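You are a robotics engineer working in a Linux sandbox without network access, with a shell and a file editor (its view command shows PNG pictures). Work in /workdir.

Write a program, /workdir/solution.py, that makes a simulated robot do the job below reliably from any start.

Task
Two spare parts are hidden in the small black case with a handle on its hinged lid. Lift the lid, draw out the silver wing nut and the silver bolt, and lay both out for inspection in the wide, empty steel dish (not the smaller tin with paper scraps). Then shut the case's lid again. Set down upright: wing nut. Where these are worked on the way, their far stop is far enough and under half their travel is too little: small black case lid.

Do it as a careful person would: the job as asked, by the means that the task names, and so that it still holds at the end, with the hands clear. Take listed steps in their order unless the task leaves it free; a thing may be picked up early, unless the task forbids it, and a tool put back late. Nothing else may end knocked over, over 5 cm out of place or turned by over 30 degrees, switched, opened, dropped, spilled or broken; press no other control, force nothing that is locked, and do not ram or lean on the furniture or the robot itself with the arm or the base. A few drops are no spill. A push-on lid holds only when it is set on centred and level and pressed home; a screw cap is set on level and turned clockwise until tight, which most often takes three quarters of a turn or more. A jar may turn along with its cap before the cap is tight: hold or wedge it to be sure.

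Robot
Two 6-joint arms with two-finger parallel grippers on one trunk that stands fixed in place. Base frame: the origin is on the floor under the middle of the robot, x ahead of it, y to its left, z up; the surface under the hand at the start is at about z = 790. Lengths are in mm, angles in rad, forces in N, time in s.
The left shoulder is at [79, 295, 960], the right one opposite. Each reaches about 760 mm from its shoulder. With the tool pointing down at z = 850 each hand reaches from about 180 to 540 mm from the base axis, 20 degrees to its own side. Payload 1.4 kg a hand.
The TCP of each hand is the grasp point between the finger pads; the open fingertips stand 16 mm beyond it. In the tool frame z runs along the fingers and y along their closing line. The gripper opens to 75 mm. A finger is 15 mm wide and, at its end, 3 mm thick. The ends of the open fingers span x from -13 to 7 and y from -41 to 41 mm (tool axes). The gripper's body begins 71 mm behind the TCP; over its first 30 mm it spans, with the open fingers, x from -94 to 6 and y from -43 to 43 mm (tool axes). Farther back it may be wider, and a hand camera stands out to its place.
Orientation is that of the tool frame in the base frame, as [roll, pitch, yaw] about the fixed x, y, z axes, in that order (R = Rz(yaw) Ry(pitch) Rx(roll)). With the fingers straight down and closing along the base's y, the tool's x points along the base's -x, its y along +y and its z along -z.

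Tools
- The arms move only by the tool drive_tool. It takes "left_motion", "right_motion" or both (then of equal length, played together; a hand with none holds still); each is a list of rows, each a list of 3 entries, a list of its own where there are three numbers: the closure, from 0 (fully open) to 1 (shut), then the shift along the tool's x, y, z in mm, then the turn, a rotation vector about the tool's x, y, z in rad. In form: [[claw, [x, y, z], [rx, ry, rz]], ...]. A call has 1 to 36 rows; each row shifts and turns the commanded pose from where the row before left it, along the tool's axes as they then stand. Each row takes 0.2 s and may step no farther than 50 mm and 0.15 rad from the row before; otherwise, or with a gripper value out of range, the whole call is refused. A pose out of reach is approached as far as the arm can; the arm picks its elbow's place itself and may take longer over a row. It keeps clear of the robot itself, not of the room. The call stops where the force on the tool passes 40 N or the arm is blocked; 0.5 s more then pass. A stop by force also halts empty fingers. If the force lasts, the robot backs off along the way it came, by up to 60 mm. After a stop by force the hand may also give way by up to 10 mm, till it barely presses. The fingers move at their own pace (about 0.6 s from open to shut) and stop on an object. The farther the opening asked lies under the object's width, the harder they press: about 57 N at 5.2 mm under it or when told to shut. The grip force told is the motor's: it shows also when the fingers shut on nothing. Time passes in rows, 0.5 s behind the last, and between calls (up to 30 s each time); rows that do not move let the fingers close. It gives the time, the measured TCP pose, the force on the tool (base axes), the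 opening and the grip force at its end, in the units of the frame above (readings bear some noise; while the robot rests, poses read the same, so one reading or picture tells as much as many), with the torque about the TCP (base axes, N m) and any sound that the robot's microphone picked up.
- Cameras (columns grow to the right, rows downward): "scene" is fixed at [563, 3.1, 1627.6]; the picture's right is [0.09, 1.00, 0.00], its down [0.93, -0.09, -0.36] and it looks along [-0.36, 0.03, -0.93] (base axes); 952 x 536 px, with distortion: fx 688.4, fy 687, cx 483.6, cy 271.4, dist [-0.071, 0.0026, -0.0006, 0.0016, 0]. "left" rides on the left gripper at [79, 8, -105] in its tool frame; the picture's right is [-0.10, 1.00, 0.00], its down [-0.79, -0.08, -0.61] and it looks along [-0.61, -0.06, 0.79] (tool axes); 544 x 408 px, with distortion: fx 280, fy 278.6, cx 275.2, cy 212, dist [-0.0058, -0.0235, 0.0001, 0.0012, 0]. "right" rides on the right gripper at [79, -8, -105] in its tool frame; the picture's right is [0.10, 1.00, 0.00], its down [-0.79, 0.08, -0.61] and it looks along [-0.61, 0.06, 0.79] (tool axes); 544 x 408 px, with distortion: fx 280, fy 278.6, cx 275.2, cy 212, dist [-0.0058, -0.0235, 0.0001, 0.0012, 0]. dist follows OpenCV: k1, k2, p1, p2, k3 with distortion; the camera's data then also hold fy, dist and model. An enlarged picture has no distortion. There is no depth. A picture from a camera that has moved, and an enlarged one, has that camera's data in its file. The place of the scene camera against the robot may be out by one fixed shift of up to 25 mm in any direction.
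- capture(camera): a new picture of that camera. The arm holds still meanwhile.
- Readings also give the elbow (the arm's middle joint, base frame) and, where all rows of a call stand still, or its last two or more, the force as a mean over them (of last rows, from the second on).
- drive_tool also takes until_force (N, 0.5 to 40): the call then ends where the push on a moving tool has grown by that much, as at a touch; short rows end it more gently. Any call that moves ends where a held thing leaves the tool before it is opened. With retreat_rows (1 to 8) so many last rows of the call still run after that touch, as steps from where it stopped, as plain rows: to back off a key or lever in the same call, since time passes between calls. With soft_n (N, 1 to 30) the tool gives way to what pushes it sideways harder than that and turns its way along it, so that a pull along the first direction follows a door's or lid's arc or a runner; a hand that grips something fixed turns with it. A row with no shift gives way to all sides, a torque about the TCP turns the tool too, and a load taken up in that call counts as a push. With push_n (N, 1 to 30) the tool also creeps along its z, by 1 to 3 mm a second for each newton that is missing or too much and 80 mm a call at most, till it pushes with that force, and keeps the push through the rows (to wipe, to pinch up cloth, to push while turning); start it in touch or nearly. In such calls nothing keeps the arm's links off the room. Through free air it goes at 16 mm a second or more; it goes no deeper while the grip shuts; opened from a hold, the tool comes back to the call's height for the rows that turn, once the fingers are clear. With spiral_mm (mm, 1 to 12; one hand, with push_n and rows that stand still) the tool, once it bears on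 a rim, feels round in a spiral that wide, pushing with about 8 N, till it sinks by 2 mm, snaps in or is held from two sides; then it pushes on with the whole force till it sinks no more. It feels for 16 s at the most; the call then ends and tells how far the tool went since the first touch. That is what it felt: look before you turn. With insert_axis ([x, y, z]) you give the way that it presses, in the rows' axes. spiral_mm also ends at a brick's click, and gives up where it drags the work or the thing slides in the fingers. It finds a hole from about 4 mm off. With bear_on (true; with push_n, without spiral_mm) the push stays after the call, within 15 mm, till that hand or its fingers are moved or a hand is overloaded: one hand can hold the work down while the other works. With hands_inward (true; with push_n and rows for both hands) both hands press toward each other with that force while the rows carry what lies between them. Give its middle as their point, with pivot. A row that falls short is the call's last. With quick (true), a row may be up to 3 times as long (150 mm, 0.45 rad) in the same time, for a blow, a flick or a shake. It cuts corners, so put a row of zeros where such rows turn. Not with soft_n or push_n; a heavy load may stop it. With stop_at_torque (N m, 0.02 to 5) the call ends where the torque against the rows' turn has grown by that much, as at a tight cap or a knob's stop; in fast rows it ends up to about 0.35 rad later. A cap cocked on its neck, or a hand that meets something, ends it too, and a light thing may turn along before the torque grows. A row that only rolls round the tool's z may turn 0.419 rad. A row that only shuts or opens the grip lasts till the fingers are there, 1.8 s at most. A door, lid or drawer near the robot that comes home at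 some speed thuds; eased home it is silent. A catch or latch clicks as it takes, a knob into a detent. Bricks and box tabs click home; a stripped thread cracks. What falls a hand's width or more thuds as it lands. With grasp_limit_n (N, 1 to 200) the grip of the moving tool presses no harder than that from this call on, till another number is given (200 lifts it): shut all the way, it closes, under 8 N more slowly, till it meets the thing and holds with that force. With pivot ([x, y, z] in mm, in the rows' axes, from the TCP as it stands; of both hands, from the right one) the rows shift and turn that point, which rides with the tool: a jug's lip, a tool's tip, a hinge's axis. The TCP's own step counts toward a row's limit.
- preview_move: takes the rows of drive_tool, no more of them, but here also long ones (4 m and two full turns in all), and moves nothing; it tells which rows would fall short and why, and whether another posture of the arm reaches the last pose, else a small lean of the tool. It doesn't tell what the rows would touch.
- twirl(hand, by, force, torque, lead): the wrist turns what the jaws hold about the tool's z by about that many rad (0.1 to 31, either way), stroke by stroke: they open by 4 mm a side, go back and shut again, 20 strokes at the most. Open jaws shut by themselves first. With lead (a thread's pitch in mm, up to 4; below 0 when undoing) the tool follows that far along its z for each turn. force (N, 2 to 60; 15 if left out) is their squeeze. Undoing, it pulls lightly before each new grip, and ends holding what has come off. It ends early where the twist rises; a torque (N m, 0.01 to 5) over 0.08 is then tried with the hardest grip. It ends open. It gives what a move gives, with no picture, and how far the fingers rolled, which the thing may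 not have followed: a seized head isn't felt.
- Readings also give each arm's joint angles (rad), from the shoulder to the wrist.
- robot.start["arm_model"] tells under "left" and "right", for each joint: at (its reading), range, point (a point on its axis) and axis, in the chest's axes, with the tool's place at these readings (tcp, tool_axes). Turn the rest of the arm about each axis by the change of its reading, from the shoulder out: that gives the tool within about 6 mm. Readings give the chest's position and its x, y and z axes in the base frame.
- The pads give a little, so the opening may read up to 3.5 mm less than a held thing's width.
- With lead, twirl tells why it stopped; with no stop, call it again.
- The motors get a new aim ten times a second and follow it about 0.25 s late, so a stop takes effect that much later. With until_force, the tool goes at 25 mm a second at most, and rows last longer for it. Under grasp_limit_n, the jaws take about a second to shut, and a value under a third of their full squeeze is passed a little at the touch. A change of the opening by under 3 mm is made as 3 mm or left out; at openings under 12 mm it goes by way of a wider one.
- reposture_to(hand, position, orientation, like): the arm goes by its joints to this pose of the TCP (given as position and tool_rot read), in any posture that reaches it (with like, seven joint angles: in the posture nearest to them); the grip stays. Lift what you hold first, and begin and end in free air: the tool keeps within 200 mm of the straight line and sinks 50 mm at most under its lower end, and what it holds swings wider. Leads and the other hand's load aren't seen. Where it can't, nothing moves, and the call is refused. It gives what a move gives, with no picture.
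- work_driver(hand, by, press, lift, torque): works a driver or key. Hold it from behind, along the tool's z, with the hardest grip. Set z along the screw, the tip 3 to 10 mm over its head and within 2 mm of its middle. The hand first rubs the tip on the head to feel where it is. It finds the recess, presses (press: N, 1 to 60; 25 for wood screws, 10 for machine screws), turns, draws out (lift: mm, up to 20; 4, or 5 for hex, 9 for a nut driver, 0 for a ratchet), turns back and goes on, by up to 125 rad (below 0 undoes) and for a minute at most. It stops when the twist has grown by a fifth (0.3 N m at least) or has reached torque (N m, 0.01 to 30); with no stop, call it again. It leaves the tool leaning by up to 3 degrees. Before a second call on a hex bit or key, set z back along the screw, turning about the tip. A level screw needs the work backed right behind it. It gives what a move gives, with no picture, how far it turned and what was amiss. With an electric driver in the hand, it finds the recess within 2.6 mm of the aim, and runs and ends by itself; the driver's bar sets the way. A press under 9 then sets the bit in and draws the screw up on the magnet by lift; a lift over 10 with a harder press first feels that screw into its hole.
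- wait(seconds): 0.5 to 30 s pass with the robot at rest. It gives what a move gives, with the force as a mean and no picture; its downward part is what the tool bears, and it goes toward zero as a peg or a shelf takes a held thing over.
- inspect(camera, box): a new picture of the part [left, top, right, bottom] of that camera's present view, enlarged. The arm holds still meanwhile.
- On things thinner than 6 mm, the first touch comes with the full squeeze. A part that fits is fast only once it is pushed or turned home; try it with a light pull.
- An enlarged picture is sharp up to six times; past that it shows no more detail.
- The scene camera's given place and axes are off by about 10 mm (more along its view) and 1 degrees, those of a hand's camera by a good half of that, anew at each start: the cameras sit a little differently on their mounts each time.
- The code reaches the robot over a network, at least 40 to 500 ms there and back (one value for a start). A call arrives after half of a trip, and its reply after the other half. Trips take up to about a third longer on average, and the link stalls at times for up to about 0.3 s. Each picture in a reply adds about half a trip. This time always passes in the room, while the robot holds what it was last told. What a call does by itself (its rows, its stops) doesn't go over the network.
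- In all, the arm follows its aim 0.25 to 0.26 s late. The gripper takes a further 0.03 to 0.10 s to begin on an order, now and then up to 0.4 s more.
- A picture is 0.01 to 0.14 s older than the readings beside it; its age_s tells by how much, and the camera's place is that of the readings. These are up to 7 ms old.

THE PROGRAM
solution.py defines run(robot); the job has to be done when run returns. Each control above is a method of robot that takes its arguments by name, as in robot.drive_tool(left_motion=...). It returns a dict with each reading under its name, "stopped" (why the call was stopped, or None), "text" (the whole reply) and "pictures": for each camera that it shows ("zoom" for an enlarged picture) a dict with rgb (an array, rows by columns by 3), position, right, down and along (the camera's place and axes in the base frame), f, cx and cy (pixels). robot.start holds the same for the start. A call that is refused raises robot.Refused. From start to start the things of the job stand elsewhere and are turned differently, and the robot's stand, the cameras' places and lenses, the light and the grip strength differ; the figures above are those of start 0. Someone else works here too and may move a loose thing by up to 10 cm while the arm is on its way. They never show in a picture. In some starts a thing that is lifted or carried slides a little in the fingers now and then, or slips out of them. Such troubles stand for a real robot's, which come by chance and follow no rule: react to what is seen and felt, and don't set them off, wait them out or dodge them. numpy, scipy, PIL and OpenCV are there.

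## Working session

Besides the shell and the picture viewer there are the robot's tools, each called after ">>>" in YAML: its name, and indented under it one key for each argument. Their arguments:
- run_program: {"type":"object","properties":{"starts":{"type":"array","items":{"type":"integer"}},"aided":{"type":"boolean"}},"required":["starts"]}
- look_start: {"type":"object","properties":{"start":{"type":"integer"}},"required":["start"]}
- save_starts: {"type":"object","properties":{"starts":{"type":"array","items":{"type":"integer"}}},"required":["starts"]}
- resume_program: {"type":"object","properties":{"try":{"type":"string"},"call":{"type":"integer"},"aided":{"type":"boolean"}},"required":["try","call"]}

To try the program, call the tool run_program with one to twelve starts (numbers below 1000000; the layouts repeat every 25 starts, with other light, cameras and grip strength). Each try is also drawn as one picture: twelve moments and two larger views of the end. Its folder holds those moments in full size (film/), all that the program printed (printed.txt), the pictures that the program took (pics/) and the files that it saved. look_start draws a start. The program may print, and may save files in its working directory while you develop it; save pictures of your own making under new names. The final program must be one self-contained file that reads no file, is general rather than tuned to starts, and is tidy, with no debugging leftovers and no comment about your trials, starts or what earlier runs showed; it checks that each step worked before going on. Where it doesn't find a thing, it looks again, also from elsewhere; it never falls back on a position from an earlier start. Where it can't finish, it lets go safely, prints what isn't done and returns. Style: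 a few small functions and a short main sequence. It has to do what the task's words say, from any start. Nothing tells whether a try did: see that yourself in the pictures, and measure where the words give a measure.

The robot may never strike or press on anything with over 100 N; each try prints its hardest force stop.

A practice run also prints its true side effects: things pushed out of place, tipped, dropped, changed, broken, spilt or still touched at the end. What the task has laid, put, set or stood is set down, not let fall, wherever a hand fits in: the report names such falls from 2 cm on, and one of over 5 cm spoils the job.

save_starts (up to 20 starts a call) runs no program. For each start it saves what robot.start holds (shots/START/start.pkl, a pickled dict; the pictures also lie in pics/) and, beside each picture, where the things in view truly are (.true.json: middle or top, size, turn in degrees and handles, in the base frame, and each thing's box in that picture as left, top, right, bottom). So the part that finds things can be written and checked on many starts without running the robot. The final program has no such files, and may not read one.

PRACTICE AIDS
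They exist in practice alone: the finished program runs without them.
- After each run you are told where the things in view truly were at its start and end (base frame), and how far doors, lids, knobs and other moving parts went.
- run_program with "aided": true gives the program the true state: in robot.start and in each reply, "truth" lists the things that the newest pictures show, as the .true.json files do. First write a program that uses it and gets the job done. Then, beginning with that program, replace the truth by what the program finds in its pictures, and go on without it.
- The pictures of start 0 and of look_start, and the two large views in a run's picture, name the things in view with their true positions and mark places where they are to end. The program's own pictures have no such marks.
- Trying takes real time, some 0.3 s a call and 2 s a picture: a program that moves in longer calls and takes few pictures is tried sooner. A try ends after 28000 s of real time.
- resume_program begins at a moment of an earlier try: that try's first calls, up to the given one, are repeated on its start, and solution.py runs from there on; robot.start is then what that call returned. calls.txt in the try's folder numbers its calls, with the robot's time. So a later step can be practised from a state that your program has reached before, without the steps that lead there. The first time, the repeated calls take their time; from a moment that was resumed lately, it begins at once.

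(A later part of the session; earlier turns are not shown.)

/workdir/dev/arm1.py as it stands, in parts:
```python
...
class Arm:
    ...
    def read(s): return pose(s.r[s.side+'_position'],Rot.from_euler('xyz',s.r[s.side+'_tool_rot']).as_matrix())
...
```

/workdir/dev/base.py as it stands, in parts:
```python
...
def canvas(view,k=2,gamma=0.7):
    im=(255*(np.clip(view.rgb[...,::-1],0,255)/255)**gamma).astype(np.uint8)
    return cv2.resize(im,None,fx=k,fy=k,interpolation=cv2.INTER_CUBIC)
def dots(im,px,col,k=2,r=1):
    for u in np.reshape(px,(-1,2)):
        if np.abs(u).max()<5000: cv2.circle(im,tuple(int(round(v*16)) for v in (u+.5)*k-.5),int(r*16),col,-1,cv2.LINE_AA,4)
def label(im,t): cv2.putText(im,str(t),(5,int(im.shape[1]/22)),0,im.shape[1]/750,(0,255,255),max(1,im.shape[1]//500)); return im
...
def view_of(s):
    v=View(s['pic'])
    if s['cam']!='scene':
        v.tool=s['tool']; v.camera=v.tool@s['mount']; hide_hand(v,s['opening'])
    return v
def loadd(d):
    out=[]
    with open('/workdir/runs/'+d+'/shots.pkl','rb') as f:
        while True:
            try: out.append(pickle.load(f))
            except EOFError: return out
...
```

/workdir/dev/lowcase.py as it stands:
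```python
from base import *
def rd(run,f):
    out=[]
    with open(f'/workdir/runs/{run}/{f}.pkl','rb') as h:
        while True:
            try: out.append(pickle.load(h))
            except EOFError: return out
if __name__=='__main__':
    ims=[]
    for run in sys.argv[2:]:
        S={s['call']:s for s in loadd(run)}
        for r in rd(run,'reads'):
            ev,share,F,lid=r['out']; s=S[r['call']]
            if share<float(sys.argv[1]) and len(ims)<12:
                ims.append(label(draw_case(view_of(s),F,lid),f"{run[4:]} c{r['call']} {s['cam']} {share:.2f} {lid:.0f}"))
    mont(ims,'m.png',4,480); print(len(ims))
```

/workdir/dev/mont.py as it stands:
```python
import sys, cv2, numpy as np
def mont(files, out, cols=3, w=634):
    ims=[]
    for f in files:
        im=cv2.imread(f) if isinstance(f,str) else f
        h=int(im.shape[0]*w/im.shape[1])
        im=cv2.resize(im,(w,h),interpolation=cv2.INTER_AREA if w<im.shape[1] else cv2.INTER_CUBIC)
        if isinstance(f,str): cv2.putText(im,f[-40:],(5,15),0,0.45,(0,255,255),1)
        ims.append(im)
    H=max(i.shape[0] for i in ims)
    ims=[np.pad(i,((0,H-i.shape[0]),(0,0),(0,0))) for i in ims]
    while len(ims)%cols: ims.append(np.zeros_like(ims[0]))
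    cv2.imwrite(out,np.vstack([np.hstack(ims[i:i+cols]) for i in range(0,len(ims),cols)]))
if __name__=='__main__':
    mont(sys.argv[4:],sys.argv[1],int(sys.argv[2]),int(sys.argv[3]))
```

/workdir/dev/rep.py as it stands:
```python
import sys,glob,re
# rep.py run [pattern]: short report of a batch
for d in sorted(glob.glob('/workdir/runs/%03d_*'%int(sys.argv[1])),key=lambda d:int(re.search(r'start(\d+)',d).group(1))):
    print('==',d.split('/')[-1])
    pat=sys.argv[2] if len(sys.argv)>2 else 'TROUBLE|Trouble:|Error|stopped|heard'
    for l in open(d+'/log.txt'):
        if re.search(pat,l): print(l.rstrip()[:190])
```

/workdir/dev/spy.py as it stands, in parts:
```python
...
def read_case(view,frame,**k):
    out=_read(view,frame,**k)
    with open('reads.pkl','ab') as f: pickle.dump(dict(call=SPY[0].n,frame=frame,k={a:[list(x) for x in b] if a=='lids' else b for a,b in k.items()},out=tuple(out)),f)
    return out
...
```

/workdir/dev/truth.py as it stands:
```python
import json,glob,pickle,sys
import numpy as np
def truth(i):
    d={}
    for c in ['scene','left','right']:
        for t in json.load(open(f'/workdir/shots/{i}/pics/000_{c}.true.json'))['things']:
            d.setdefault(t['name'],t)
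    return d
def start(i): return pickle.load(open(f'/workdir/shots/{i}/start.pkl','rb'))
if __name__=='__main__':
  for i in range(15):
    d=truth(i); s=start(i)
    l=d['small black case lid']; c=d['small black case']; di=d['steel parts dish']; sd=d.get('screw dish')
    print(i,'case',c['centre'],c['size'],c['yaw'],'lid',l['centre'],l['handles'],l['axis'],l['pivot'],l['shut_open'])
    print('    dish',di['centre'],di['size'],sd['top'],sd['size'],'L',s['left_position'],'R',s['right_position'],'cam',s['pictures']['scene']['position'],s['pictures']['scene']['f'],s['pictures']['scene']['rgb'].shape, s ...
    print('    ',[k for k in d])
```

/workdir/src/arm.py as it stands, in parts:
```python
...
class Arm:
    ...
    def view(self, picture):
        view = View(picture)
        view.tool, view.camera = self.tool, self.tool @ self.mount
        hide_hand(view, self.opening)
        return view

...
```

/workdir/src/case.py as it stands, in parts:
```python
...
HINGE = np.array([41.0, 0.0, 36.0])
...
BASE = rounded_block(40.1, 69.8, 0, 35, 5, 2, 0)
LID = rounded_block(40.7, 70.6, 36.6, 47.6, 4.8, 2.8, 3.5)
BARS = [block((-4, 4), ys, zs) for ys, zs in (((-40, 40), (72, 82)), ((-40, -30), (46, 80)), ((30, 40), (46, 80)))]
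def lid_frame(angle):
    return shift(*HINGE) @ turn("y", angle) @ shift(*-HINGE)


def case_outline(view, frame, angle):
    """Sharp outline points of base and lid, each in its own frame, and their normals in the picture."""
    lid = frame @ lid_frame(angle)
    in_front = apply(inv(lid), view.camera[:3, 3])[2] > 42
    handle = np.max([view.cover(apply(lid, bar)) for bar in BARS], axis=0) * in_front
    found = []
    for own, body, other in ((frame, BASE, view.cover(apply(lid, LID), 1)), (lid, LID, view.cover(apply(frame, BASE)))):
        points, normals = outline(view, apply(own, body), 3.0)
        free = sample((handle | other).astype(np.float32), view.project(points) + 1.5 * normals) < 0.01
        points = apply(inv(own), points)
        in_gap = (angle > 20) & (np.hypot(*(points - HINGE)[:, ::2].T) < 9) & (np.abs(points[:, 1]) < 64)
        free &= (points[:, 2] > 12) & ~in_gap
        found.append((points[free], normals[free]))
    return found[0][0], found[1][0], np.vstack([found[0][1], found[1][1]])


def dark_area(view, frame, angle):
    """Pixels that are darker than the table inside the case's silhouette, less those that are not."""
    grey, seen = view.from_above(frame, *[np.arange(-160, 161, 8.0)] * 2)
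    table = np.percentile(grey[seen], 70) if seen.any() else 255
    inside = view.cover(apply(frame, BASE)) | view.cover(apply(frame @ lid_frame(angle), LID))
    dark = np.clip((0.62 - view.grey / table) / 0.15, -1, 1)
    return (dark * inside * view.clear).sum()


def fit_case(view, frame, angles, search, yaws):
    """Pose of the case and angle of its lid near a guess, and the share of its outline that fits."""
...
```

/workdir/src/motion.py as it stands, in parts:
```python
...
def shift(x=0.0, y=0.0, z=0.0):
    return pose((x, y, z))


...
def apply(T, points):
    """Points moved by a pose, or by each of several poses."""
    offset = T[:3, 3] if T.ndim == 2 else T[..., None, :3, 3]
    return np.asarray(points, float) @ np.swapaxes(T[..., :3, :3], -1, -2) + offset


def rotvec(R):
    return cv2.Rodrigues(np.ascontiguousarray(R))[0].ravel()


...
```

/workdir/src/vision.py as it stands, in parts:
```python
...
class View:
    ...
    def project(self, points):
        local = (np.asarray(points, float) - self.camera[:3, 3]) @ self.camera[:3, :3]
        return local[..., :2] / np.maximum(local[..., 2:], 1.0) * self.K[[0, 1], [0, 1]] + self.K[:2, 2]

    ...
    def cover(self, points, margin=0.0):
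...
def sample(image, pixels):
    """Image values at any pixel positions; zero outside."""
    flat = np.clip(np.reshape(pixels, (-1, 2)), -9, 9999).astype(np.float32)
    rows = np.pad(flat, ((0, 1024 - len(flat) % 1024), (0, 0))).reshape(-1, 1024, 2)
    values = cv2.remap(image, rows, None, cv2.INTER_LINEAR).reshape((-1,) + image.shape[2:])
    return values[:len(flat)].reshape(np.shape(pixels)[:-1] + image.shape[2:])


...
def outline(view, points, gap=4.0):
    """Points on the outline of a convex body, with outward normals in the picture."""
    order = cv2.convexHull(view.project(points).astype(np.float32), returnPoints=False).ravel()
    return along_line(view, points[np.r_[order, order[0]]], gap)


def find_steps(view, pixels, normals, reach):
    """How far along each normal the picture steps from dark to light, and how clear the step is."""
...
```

```bash
cd /workdir/dev && export OMP_NUM_THREADS=1 OPENBLAS_NUM_THREADS=1 && cat base.py && python3 lowcase.py 0.865 030_start25
```

```text
import sys,pickle,glob,os,time
for f in 'head motion vision fingers arm case dish table parts plan job'.split():
    if os.path.exists(f'/workdir/src/{f}.py'): exec(compile(open(f'/workdir/src/{f}.py').read(),f'/workdir/src/{f}.py','exec'))
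np.set_printoptions(precision=2,suppress=True,linewidth=170)
from mont import mont
from truth import truth,start
def canvas(view,k=2,gamma=0.7):
    im=(255*(np.clip(view.rgb[...,::-1],0,255)/255)**gamma).astype(np.uint8)
    return cv2.resize(im,None,fx=k,fy=k,interpolation=cv2.INTER_CUBIC)
def dots(im,px,col,k=2,r=1):
    for u in np.reshape(px,(-1,2)):
        if np.abs(u).max()<5000: cv2.circle(im,tuple(int(round(v*16)) for v in (u+.5)*k-.5),int(r*16),col,-1,cv2.LINE_AA,4)
def label(im,t): cv2.putText(im,str(t),(5,int(im.shape[1]/22)),0,im.shape[1]/750,(0,255,255),max(1,im.shape[1]//500)); return im
def draw_case(v,C,a,k=2):
    im=canvas(v,k); b,l,n=case_outline(v,C,a); px=v.project(apply(C,np.vstack([b,apply(lid_frame(a),l)])))
    ok=sample(v.clear,px)>.99; dots(im,px[ok],(0,0,255),k,1.5); return im
def load(run):
    d=glob.glob(f'/workdir/runs/{int(run):03d}_*')[0]; out=[]
    with open(d+'/shots.pkl','rb') as f:
        while True:
            try: out.append(pickle.load(f))
            except EOFError: return out
def view_of(s):
    v=View(s['pic'])
    if s['cam']!='scene':
        v.tool=s['tool']; v.camera=v.tool@s['mount']; hide_hand(v,s['opening'])
    return v
def loadd(d):
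    out=[]
    with open('/workdir/runs/'+d+'/shots.pkl','rb') as f:
        while True:
            try: out.append(pickle.load(f))
            except EOFError: return out
def true_case(s):
    c=s['truth']['small black case']; return shift(*c['centre'][:2],790)@turn('z',c['yaw']+90)
def true_lid(s): return s['truth']['small black case lid']['now']
def draw_dish(v,D,k=2):
    im=canvas(v,k,.9); p,n=dish_lines(v,D); px=v.project(apply(D,p)); dots(im,px[sample(v.clear,px)>.99],(0,0,255),k,1.5); return im
def crop(im,v,P,k,half):
    u=(v.project(P)*k).astype(int); u=np.clip(u,0,im.shape[1::-1]); im=np.pad(im,((half,half),(half,half),(0,0))); return im[u[1]:u[1]+2*half,u[0]:u[0]+2*half].copy()
def true_dish(s): return shift(*s['truth']['steel parts dish']['centre'][:2],790)
def draw_part(im,v,part,spot,rest,k=1,col=(0,0,255)):
    F=spot@part.rests[rest]; p,n=part.lines(v,F); dots(im,v.project(apply(F,p)),col,k,1.2); return im
10
```

View /workdir/dev/m.png

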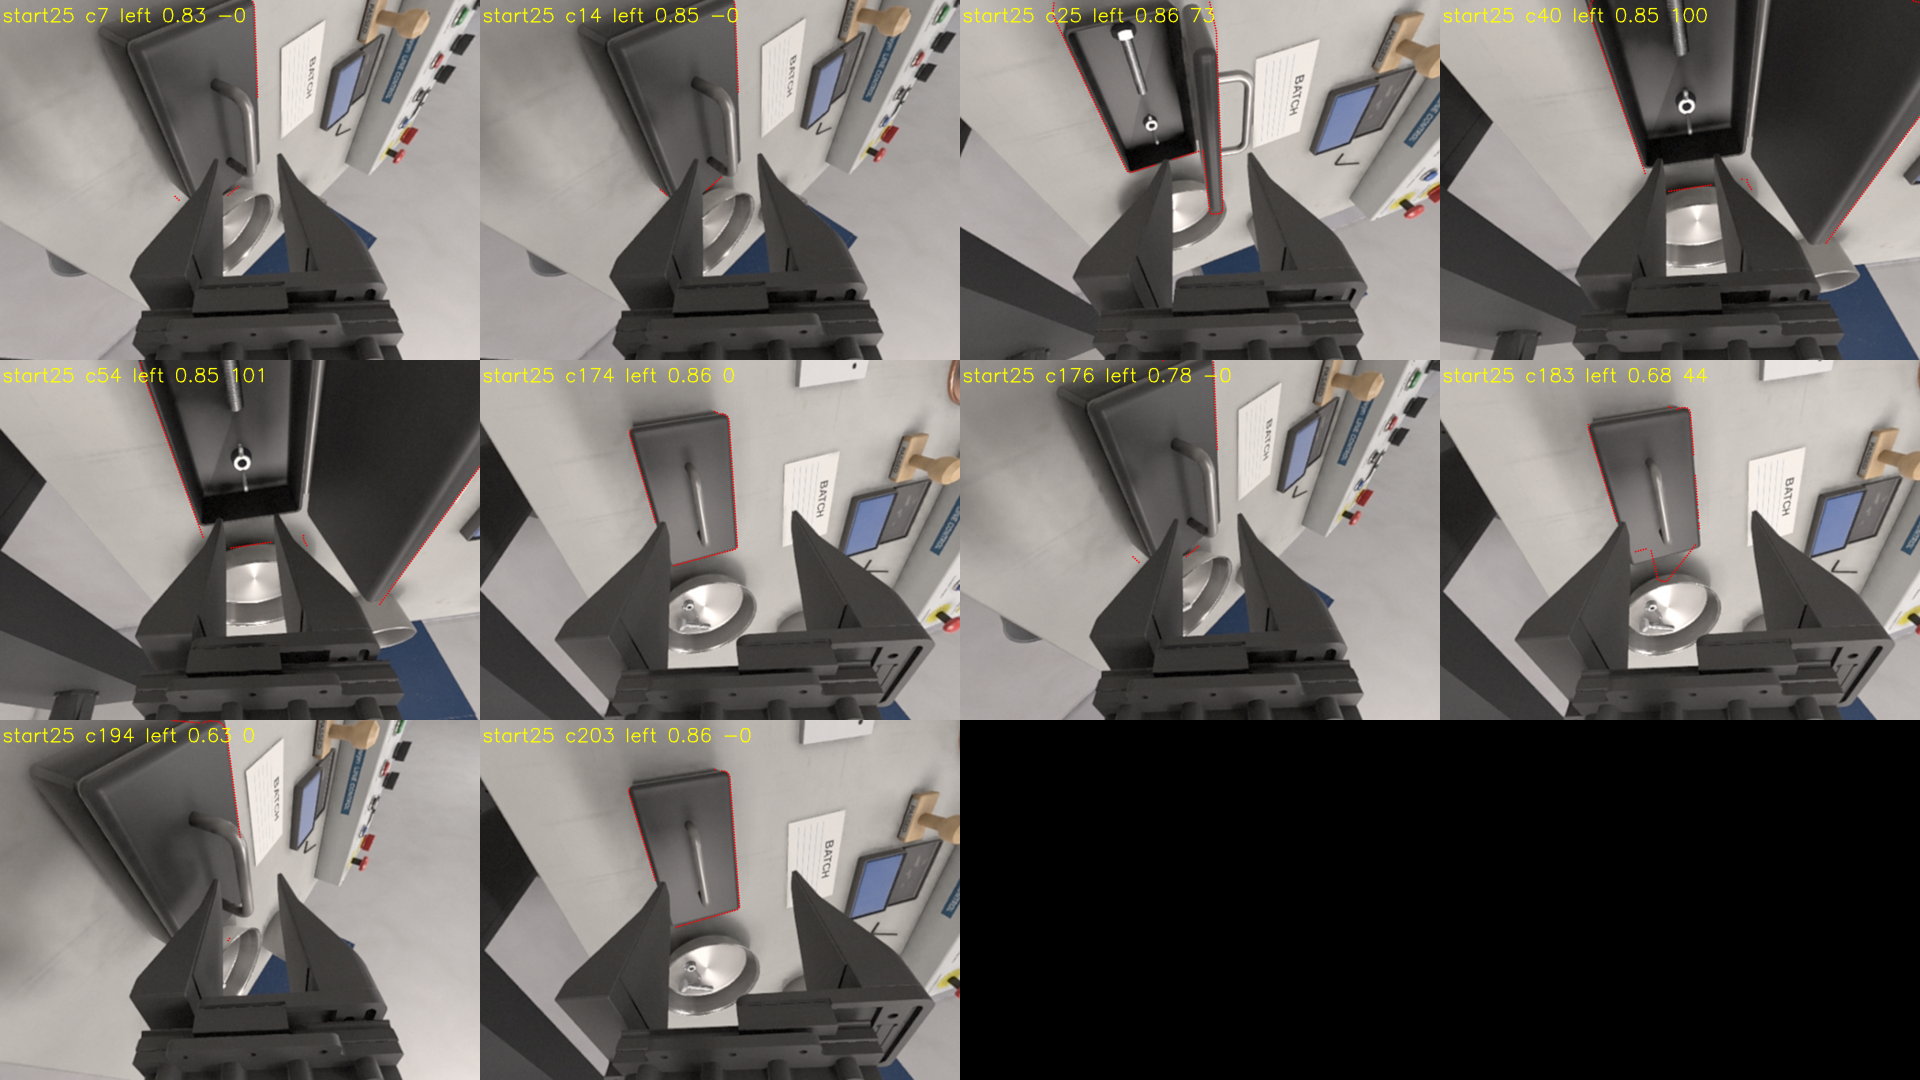

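```bash
cd /workdir/dev && export OMP_NUM_THREADS=1 OPENBLAS_NUM_THREADS=1 && ls ../runs/*/reads.pkl && cat > cands.py <<'EOF'
from lowcase import *
run=sys.argv[1]
S={s['call']:s for s in loadd(run)}
for r in rd(run,'reads'):
    if r['call'] in eval(sys.argv[2]):
        v=view_of(S[r['call']]); k=r['k']; print(r['call'],k)
        for h,a in product(k.get('heights',range(-18,19,9)),k.get('lids',([0], range(42, 96, 4), [100]))):
            f=fit_case(v,r['frame']@shift(z=h),a,k.get('search',24),k.get('yaws',(0,)))
            da=dark_area(v,f.frame,f.lid)/150
            print('  h',h,'lid',round(f.lid),'ev %.0f dark %.0f share %.2f'%(f.evidence,da,f.share),(f.frame-r['frame'])[:3,3],np.degrees(rotvec(f.frame[:3,:3]@r['frame'][:3,:3].T)))
EOF
python3 cands.py 030_start25 "(7,40,183)"; for r in 27 28 29 30; do python3 rep.py $r 'raise_by_handle|  case' | grep -A3 raise_by | grep -v '^--' | tr '\n' ' ' | sed 's/> raise/\n> raise/g' | sed 's/case left//g' | cut -c1-150; done
```

```text
../runs/028_start33/reads.pkl
../runs/028_start38/reads.pkl
../runs/028_start39/reads.pkl
../runs/028_start50/reads.pkl
../runs/028_start53/reads.pkl
../runs/028_start54/reads.pkl
../runs/028_start56/reads.pkl
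../runs/028_start57/reads.pkl
../runs/028_start58/reads.pkl
../runs/028_start7/reads.pkl
../runs/029_start33/reads.pkl
../runs/029_start60/reads.pkl
../runs/029_start61/reads.pkl
../runs/029_start62/reads.pkl
../runs/030_start0/reads.pkl
../runs/030_start25/reads.pkl
../runs/030_start3/reads.pkl
7 {}
  h -18 lid 0 ev 143 dark 142 share 0.62 [ 24.33  -5.17 -17.88] [ 0.43 -0.02 -0.51]
  h -18 lid 54 ev 164 dark 176 share 0.51 [ -1.76  10.58 -20.3 ] [-0.71  0.04 -1.82]
  h -18 lid 100 ev -3 dark 51 share 0.20 [ 16.19  -8.79 -17.26] [ 0.37 -0.34 -0.74]
  h -9 lid 0 ev 177 dark 170 share 0.73 [ 1.67 -3.33  3.15] [-1.68 -0.77 -3.03]
  h -9 lid 44 ev 87 dark 123 share 0.26 [  4.27 -26.32  -0.97] [-2.93  0.3   1.08]
  h -9 lid 100 ev 17 dark 77 share 0.23 [-0.39 -6.41 -9.87] [ 0.73 -0.48 -0.03]
  h 0 lid 0 ev 147 dark 147 share 0.59 [  2.65 -13.07   2.35] [-0.52 -0.19 -1.74]
  h 0 lid 46 ev 136 dark 172 share 0.31 [-3.23 -1.36  3.83] [-0.67 -0.73  1.49]
  h 0 lid 100 ev -11 dark 39 share 0.22 [-17.33 -25.74  -1.62] [0.93 0.1  0.44]
  h 9 lid 0 ev 194 dark 180 share 0.89 [-2.28  1.55  6.93] [ 0.73 -0.08 -0.29]
  h 9 lid 43 ev 123 dark 174 share 0.15 [-5.17 11.87 10.8 ] [ 0.   -0.04  0.17]
  h 9 lid 100 ev -17 dark 29 share 0.25 [13.89 -8.69  9.25] [-2.58  1.12  1.42]
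  h 18 lid 0 ev 196 dark 185 share 0.83 [-10.85   5.84  14.89] [ 0.88 -0.06 -0.16]
  h 18 lid 43 ev 134 dark 163 share 0.37 [-15.77   2.83  18.27] [-1.    0.3   2.79]
  h 18 lid 100 ev -11 dark 48 share 0.21 [-15.11   2.39  16.63] [-1.51  0.22 -0.55]
40 {'lids': [[np.float64(100.0527093388037)], [0]]}
  h -18 lid 100 ev 465 dark 418 share 0.82 [-1.25 -1.19 -7.54] [-1.3   0.98  0.12]
  h -18 lid 0 ev 226 dark 191 share 0.83 [  0.25 -27.72 -10.66] [-0.87  0.27  0.06]
  h -9 lid 100 ev 466 dark 418 share 0.83 [-1.25 -1.17 -7.54] [-1.3   0.98  0.12]
  h -9 lid 0 ev 225 dark 190 share 0.83 [  0.04 -27.65 -10.62] [-0.88  0.64  0.04]
  h 0 lid 100 ev 487 dark 449 share 0.85 [ -0.04 -28.06   0.01] [-1.17  0.2   0.14]
  h 0 lid 0 ev 225 dark 189 share 0.84 [ -0.3  -27.3  -10.53] [-0.91  1.23  0.02]
  h 9 lid 100 ev 423 dark 416 share 0.64 [ 3.66 11.94  8.13] [ 3.77 -1.12 -1.02]
  h 9 lid 0 ev 127 dark 151 share 0.46 [ -8.06 -22.13  12.77] [ 0.36 -0.06  0.52]
  h 18 lid 100 ev 424 dark 401 share 0.84 [  5.26 -22.4   22.54] [-1.06  0.42  0.1 ]
  h 18 lid 0 ev 214 dark 233 share 0.49 [  6.27 -17.36  15.32] [ 0.39  0.78 -0.25]
183 {'search': 48, 'yaws': (-8, 0, 8)}
  h -18 lid 0 ev 60 dark 60 share 0.60 [  2.32 -42.12   0.55] [ 0.8  -0.83  0.51]
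  h -18 lid 58 ev 94 dark 89 share 0.64 [ -0.21  -1.96 -19.92] [ 0.11 -0.24  0.17]
  h -18 lid 100 ev 5 dark 44 share 0.39 [-39.79   2.15 -15.46] [-3.87 -0.88 -1.1 ]
  h -9 lid 0 ev 64 dark 63 share 0.62 [  1.23 -39.34   2.15] [-0.59  0.11  0.03]
  h -9 lid 44 ev 103 dark 93 share 0.68 [ -0.15  -0.15 -15.93] [ 0.04 -0.03  0.15]
  h -9 lid 100 ev -6 dark 36 share 0.37 [-44.69   3.24 -11.73] [-3.56  1.4  -1.2 ]
  h 0 lid 0 ev 68 dark 63 share 0.65 [  0.75 -38.63   2.71] [-0.84  0.64 -0.11]
  h 0 lid 90 ev 21 dark 56 share 0.41 [-32.93   8.48  -9.43] [-0.69  1.11 -0.16]
  h 0 lid 100 ev -25 dark 27 share 0.33 [-49.12   7.2   -2.19] [-2.17  2.19 -0.76]
  h 9 lid 0 ev 70 dark 65 share 0.66 [ -0.1  -36.84   4.03] [-1.81  1.32 -0.51]
  h 9 lid 74 ev 5 dark 48 share 0.24 [ -4.61 -41.44   9.89] [0.3  0.62 6.78]
  h 9 lid 100 ev -32 dark 18 share 0.35 [-50.8    5.57  11.8 ] [-4.89  0.27 -1.55]
  h 18 lid 0 ev 73 dark 66 share 0.68 [ -1.04 -35.52   5.18] [-2.19  2.29 -0.73]
  h 18 lid 77 ev -14 dark 46 share 0.16 [-10.58 -32.29  19.43] [0.4  0.45 5.34]
  h 18 lid 100 ev -88 dark -53 share 0.28 [ 44.74 -39.62  19.58] [ 0.17 -0.17 -0.57]

> raise_by_handle  call 5    1.0 0 [-0.  -0.   0.2]    0.97 48 [ 3.   4.6 -1.8]    0.96 79 [-0.6 -4.3 -0.5] 
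> raise_by_handle  call 5    1.0 0 [-10.5   0.    8. ]    0.98 46 [ 11.2   4.9 -12.9]    0.91 79 [ 2.8 -5.5  3.3] 
> raise_by_handle  call 5    0.9 0 [-0.5 -3.4  0.3]    1.0 51 [ 1.5  3.1 -1.5]    0.95 81 [ 0.1 -1.1 -0.4] 
> raise_by_handle  call 5    0.73 0 [ 12.9 -12.8   2.6]    0.06 42 [24.4 13.4 -9.5]    0.19 93 [17.1 10.5 -3.9] 
> raise_by_handle  call 5    1.0 0 [ 1.  -1.8 -1.6]    1.0 51 [0.8 2.4 1.6]    0.95 79 [-1.6 -0.6 -1.2] 
> raise_by_handle  call 5    0.97 0 [-9.5 -2.5  4.9]    0.97 47 [ 8.   4.4 -8.4]    0.91 80 [ 2.3 -3.5  1. ] 
> raise_by_handle  call 5    1.0 0 [ 3.5 -0.4 -0.9]    1.0 50 [1.2 3.6 2.4]    0.97 81 [-2.7 -1.4 -1.7] 
> raise_by_handle  call 5    1.0 0 [ 2.6 -1.5 -3.5]    0.98 52 [0.3 0.3 3.6]    0.95 81 [-1.8  0.7 -1.7] 

> raise_by_handle  call 7    0.84 0 [-8.  -2.1 11.1]    1.0 0 [ 1.8 -0.6 -2.6] 
> raise_by_handle  call 14    0.52 38 [-10.6  -1.2  10. ]    1.0 0 [-0.6 -0.7 -0.2] 
> raise_by_handle  call 21    0.54 38 [-9.5 -0.3 10.4]    1.0 0 [ 0.3 -0.3 -0.5] 
> raise_by_handle  call 28    0.54 38 [-9.5 -0.6  9.9]    1.0 0 [-0.7  0.2  0.3] 
> raise_by_handle  call 35    0.5 38 [-9.2  0.6  9.5]    1.0 0 [1.2 1.4 2.6] 
> raise_by_handle  call 39    0.97 0 [-9.3 -0.1 14.3]    0.98 0 [-2.1  5.2 -2.8]    0.99 41 [ 12.   -0.7 -12.2] 
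> raise_by_handle  call 7    0.97 0 [-3.   5.9  5.9]    1.0 0 [ 3.7 -2.4 -3.6]    0.99 41 [ 5.6 -7.7 -5.8] 
> raise_by_handle  call 264    0.98 0 [1.5 1.  1.7]    0.98 0 [ 4.8  1.  -1.3]    1.0 55 [ 0.3 -2.5  5.7] 
> raise_by_handle  call 5    0.98 0 [-6.3  0.1  3.9]    0.98 0 [ 0.4  3.2 -1. ]    0.98 45 [ 4.6 -0.7 -3.3] 
> raise_by_handle  call 5    0.99 0 [ 0.3 -0.7 -3.4]    0.93 0 [ 2.5 -0.6 -0.1]    0.96 47 [-1.3 -0.2  3.6] 
> raise_by_handle  call 5    0.87 0 [-4.9  2.1  8.8]    0.99 0 [ 4.7  0.8 -4.3]    0.93 42 [ 5.6  0.2 -3.9] 
> raise_by_handle  call 7    1.0 0 [-0.9 -3.1  5. ]    1.0 0 [ 0.   3.3 -1.1]    0.9 48 [ 3.6 -2.1 -4.5] 
> raise_by_handle  call 7    1.0 0 [-0.7 -0.2  3. ]    0.99 0 [ 0.4  2.5 -0.4]    0.99 48 [ 2.4  0.7 -3. ] 
> raise_by_handle  call 5    1.0 0 [-0.6 -1.2  2. ]    0.97 0 [-0.   0.5 -0.5]    0.86 47 [ 2.2 -1.2 -2.5] 
> raise_by_handle  call 5    1.0 0 [-9.2  1.7 15.6]    0.99 0 [-1.3  2.8 -3.2]    0.99 45 [ 13.    0.9 -12.2] 
> raise_by_handle  call 5    0.99 0 [ 3.2 -2.4 -0.1]    0.99 0 [0.3 1.9 0.1]    0.97 46 [ 1.4  2.4 -1.1] 

> raise_by_handle  call 7    0.96 0 [-3.5  7.1  6.6]    1.0 0 [ 2.4 -0.6 -2.1]    0.99 43 [ 5.1 -6.6 -5.8] 
> raise_by_handle  call 331    0.96 0 [-3.3  8.7  7.9]    1.0 0 [ 2.6 -0.2 -2.3]    0.44 41 [32.3  2.2  2.6] 
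> raise_by_handle  call 367    0.92 0 [-0.8  5.3  7. ]    0.82 0 [ 3.5 -2.4 -3.8]    1.0 37 [21.1 -5.5 -3.7] 
> raise_by_handle  call 5    0.99 0 [-9.   2.  10.4]    0.97 0 [-0.3 -0.5 -2.8]    0.99 47 [ 8.8  1.2 -8.3] 
> raise_by_handle  call 7    1.0 0 [ 4.1 -2.6 -0.7]    0.99 0 [ 2.7 -0.  -0.7]    0.98 50 [-0.4  2.7  0.9] 
> raise_by_handle  call 7    1.0 0 [ 1.1 -0.4 -2.8]    0.99 0 [ 3.2 -4.1 -0.7]    0.94 37 [ 4.  -2.6 -5.7] 

> raise_by_handle  call 7    0.89 0 [-1.  -3.6  5.3]    0.96 0 [ 1.   4.8 -1.2]    0.96 41 [ 5.5 -3.9 -6.6] 
> raise_by_handle  call 150    0.79 0 [-11.2   7.7  15.3]    0.95 0 [ 0.5 -0.8 -0.3]    0.9 0 [2.5 2.1 0.8] 
> raise_by_handle  call 159    0.97 0 [-5.1  0.4  6.4]    0.96 0 [ 1.5 -5.4  0. ]    0.87 45 [ 9.2 -8.3 -4.3] 
> raise_by_handle  call 185    1.0 0 [-3.2 -0.4  8.1]    0.94 0 [-1.3 -4.  -0.8]    0.93 45 [ 8.9 -4.3 -5.1] 
> raise_by_handle  call 211    0.95 0 [-2.9  1.1  6.5]    0.92 0 [ 1.  -6.2 -1.4]    0.83 42 [10.8 -8.5 -5.1] 
> raise_by_handle  call 237    1.0 0 [-2.7 -1.3  4.4]    0.97 0 [ 3.4  1.6 -1.4]    0.92 56 [ 5.7 -3.7  3. ] 
> raise_by_handle  call 7    1.0 0 [-1.7  0.1  6.1]    0.99 0 [ 0.7  0.4 -2.2]    0.96 45 [ 4.1  3.7 -6.3] 
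> raise_by_handle  call 139    1.0 0 [-0.  -1.   5.3]    0.97 0 [-1.2  3.7 -0.4]    0.97 48 [ 6.1  1.7 -5.8] 
> raise_by_handle  call 165    1.0 0 [-4.4 -0.9  7. ]    0.99 0 [ 0.   2.7 -0.7]    0.95 49 [ 8.1  0.4 -6.2] 
> raise_by_handle  call 191    1.0 0 [-4.2 -1.6  6.5]    0.94 0 [-2.7  3.4  1.6]    0.95 48 [10.6  0.4 -7.6] 
> raise_by_handle  call 217    1.0 0 [-1.1 -2.3  6.7]    0.97 0 [-1.8  0.5 -1. ]    0.94 43 [ 7.9  0.8 -6.6] 
> raise_by_handle  call 243    1.0 0 [-4.  -0.9  8.6]    0.99 0 [-1.4  0.8 -1. ]    0.94 44 [11.8  1.8 -8.3] 
> raise_by_handle  call 5    0.83 0 [-10.8   5.8  14.9]    0.94 0 [-0.1 -0.9 -0.2] 
> raise_by_handle  call 12    0.85 0 [-3.8  4.6  8.9]    0.96 0 [-1.5  2.   0.1]    0.97 46 [ 9.3  0.1 -8.2] 
> raise_by_handle  call 174    0.78 0 [-13.   10.7  15. ]    0.92 0 [-0.5 -2.4  0.1]    0.68 44 [ -0.2  -0.1 -15.9] 
> raise_by_handle  call 189    0.9 0 [-20.5   8.1  17.8]    0.63 0 [ 1.3 -0.3  1.1]    1.0 0 [  0.8  -1.  -17.6] 
> raise_by_handle  call 203    0.91 0 [-2.8  0.3  5.4]    0.97 0 [ 0.9  0.6 -1.6]    0.93 42 [13.3  3.6 -5.4] 
> raise_by_handle  call 229    0.96 0 [-4.5  0.2  6.4]    0.99 0 [ 1.1  3.8 -2.7]    0.97 44 [10.3  1.6 -3.9] 
```

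```bash
cd /workdir/dev && export OMP_NUM_THREADS=1 OPENBLAS_NUM_THREADS=1 && cat > hpose.py <<'EOF'
from lowcase import *
import glob
ims=[]
for run in sorted(glob.glob('/workdir/runs/02[89]_*'))+sorted(glob.glob('/workdir/runs/030_*')):
    run=run.split('/')[-1]
    S={s['call']:s for s in loadd(run)}
    R=[r for r in rd(run,'reads') if S[r['call']]['tag'].startswith('raise')]
    r=R[int(sys.argv[1])]; v=view_of(S[r['call']]); im=canvas(v,2,0.6)
    ims.append(label(im[:520,200:800].copy(),run))
mont(ims[:12],'m.png',4,480)
EOF
python3 hpose.py 0
```

```text
(no output)
```

View /workdir/dev/m.png

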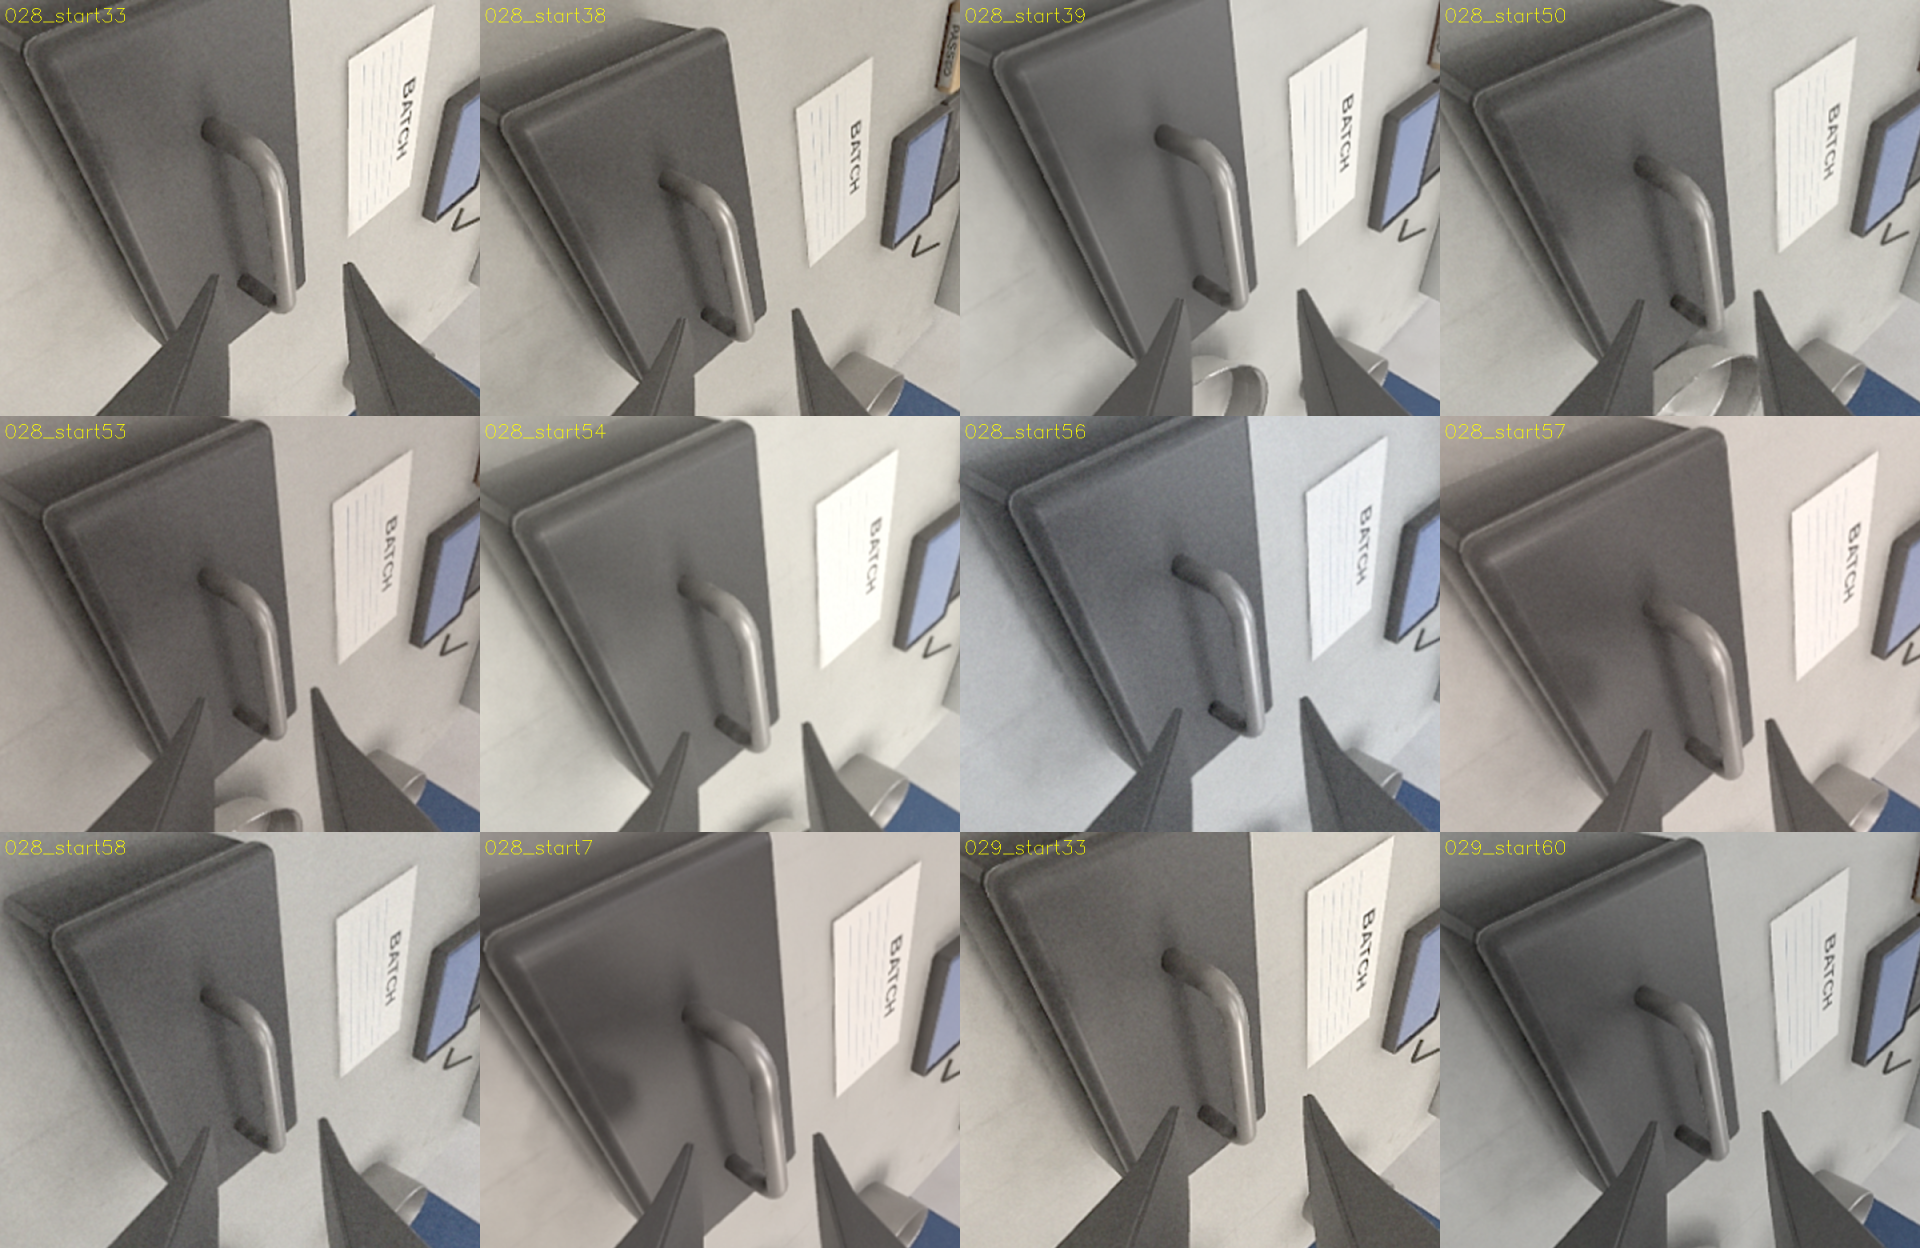

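```bash
cd /workdir && rm -rf src_old3 && cp -r src src_old6 && python3 - <<'EOF'
import re
p='src/case.py'; s=open(p).read()
old=s[s.index('def case_outline'):s.index('def dark_area')]
new='''def case_outline(view, frame, angle):
    """Sharp edge points of base and lid, each in its own frame, and their normals from dark to light.

    The foot of the base melts into its shadow; the lip of the shut lid is lighter than the gap under it.
    """
    lid = frame @ lid_frame(angle)
    in_front = apply(inv(lid), view.camera[:3, 3])[2] > 42
    handle = np.max([view.cover(apply(lid, bar)) for bar in BARS], axis=0) * in_front
    found = []
    for own, body, other in ((frame, BASE, view.cover(apply(lid, LID), 1)), (lid, LID, view.cover(apply(frame, BASE)))):
        points, normals = outline(view, apply(own, body), 3.0)
        outside = view.project(points) + 1.5 * normals
        free, over_other = (sample(mask.astype(np.float32), outside) < 0.01 for mask in (handle, 1 - other))
        points = apply(inv(own), points)
        lip = over_other & (body is LID) & (angle < 20)
        in_gap = (angle > 20) & (np.hypot(*(points - HINGE)[:, ::2].T) < 9) & (np.abs(points[:, 1]) < 64)
        free &= (points[:, 2] > 12) & ~in_gap & (lip | (sample(other.astype(np.float32), outside) < 0.01))
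        found.append((points[free], np.where(lip[:, None], -normals, normals)[free]))
    return found[0][0], found[1][0], np.vstack([found[0][1], found[1][1]])


'''
s=s.replace(old,new)
open(p,'w').write(s)
EOF
cd dev && export OMP_NUM_THREADS=1 OPENBLAS_NUM_THREADS=1 && time python3 cands.py 030_start25 "(7,183,191,194)" | grep -v 'lid [1-9]'
```

```text
7 {}
  h -18 lid 0 ev 148 dark 149 share 0.59 [  2.31 -14.72 -10.12] [-1.33  0.32 -1.19]
  h -9 lid 0 ev 180 dark 151 share 0.78 [ 8.62 -9.92 -3.02] [ 0.21 -1.3  -0.71]
  h 0 lid 0 ev 179 dark 153 share 0.78 [ 5.98 -9.55 -0.39] [-0.49  0.26 -1.15]
  h 9 lid 0 ev 198 dark 168 share 0.77 [-2.12 -4.54  7.03] [ 0.56 -1.64 -0.35]
  h 18 lid 0 ev 148 dark 133 share 0.69 [-4.52  6.5  30.54] [ 0.87 -2.29 -0.35]
183 {'search': 48, 'yaws': (-8, 0, 8)}
  h -18 lid 0 ev 46 dark 62 share 0.48 [  2.   -40.47   1.43] [-0.27 -0.8   0.2 ]
  h -9 lid 0 ev 127 dark 87 share 0.87 [ 2.72  0.08 -2.13] [ 2.05 -1.05  0.74]
  h 0 lid 0 ev 47 dark 63 share 0.48 [  0.77 -38.88   2.66] [-0.84  0.64 -0.09]
  h 9 lid 0 ev 127 dark 88 share 0.86 [ 1.98  0.21 -1.55] [ 2.04 -0.08  0.68]
  h 18 lid 0 ev 54 dark 65 share 0.51 [ -0.9  -35.87   4.91] [-1.98  2.24 -0.63]
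191 {}
  h -18 lid 0 ev 191 dark 159 share 0.82 [ 13.84 -10.81  -6.2 ] [ 1.85 -2.29  0.07]
  h -9 lid 0 ev 201 dark 165 share 0.86 [ 5.89 -9.84  0.44] [-0.22  0.74 -1.5 ]
  h 0 lid 0 ev 200 dark 166 share 0.84 [ 5.51 -9.64  0.7 ] [-0.18  0.92 -1.51]
  h 9 lid 0 ev 216 dark 185 share 0.81 [-3.13 -4.31  5.49] [ 1.84 -2.38  0.16]
  h 18 lid 0 ev 184 dark 166 share 0.72 [-3.97 -1.31 15.68] [ 0.09  0.48 -1.27]
194 {'heights': [0], 'lids': [[0]]}
  h 0 lid 0 ev 206 dark 206 share 0.60 [16.37 -5.7   1.48] [-1.59  0.85 -0.32]
real	0m2.131s
user	0m2.069s
sys	0m0.072s
```

```bash
cd /workdir/dev && export OMP_NUM_THREADS=1 OPENBLAS_NUM_THREADS=1 && cat > lip.py <<'EOF'
from lowcase import *
ims=[]
for run,c in eval(sys.argv[1]):
    S={s['call']:s for s in loadd(run)}
    r=[r for r in rd(run,'reads') if r['call']==c][0]; v=view_of(S[c]); f=read_case(v,r['frame'],**r['k'])
    k=4; im=canvas(v,k,0.55); b,l,n=case_outline(v,f.frame,f.lid); px=v.project(apply(f.frame,np.vstack([b,apply(lid_frame(f.lid),l)])))
    ok=sample(v.clear,px)>.99; off,w=find_steps(v,px,n,2)
    good=(np.abs(off)<1)&(w>0)
    dots(im,px[ok&good],(0,255,0),k,2); dots(im,px[ok&~good],(0,0,255),k,2); dots(im,(px+off[:,None]*n)[ok&(w>0)],(255,128,0),k,1.5)
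    ims.append(label(im[:1000,250:1450].copy(),f"{run} {c} {f.share:.2f}"))
mont(ims,'m.png',2,960)
EOF
python3 lip.py "[('030_start25',7),('030_start25',183),('028_start54',7),('028_start56',7)]"
```

```text
Traceback (most recent call last):
  File "/workdir/dev/lip.py", line 5, in <module>
    r=[r for r in rd(run,'reads') if r['call']==c][0]; v=view_of(S[c]); f=read_case(v,r['frame'],**r['k'])
                                                                          ~~~~~~~~~^^^^^^^^^^^^^^^^^^^^^^^
TypeError: read_case() got an unexpected keyword argument 'tilt'
```

View /workdir/dev/m.png

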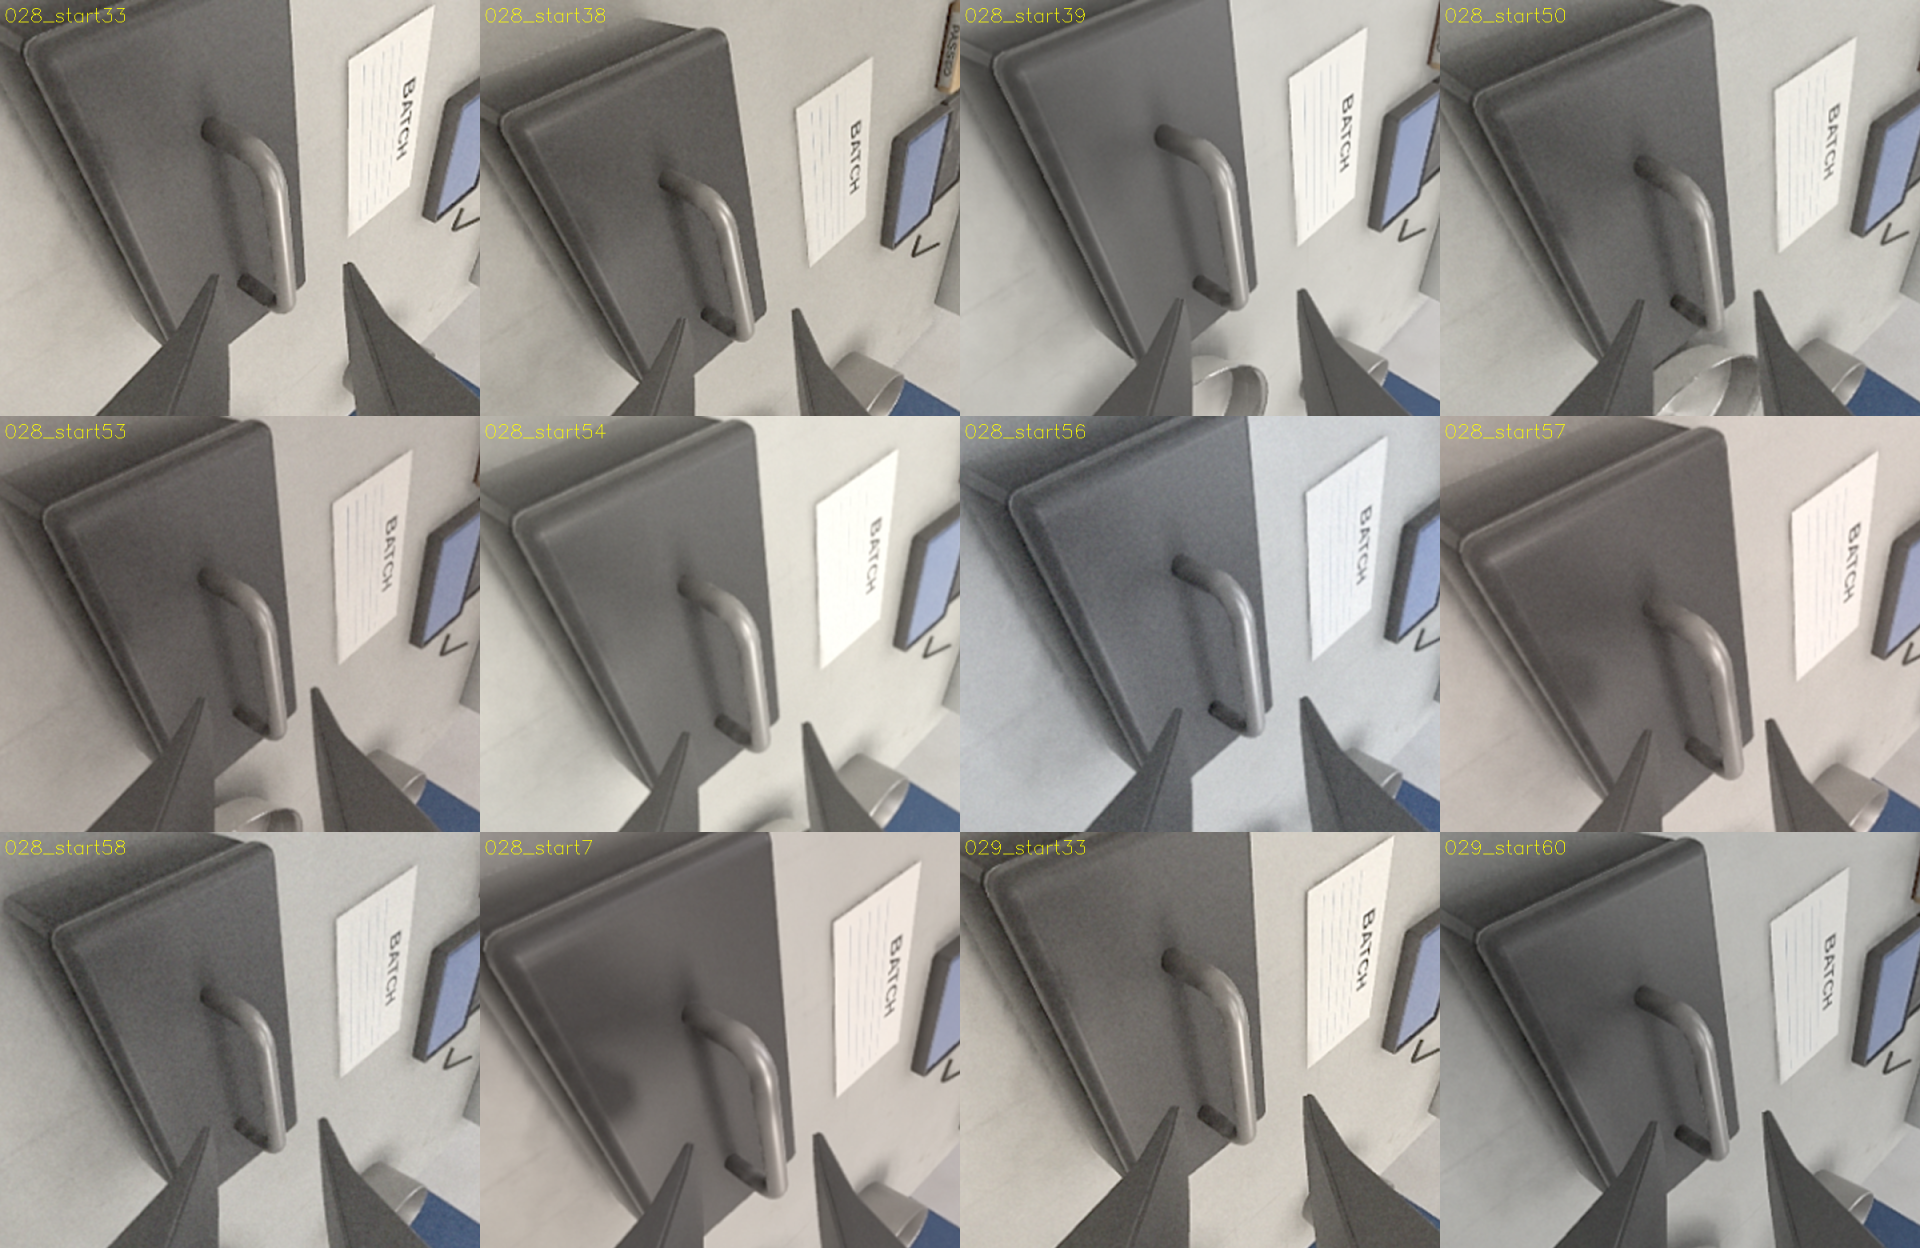

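```bash
cd /workdir/dev && export OMP_NUM_THREADS=1 OPENBLAS_NUM_THREADS=1 && sed -i "s/f=read_case(v,r\['frame'\],\*\*r\['k'\])/r['k'].pop('tilt',0); r['k'].pop('heights',0); f=read_case(v,r['frame'],**r['k'])/" lip.py && python3 lip.py "[('030_start25',7),('030_start25',183),('028_start54',7),('028_start56',7)]" && echo ok
```

```text
ok
```

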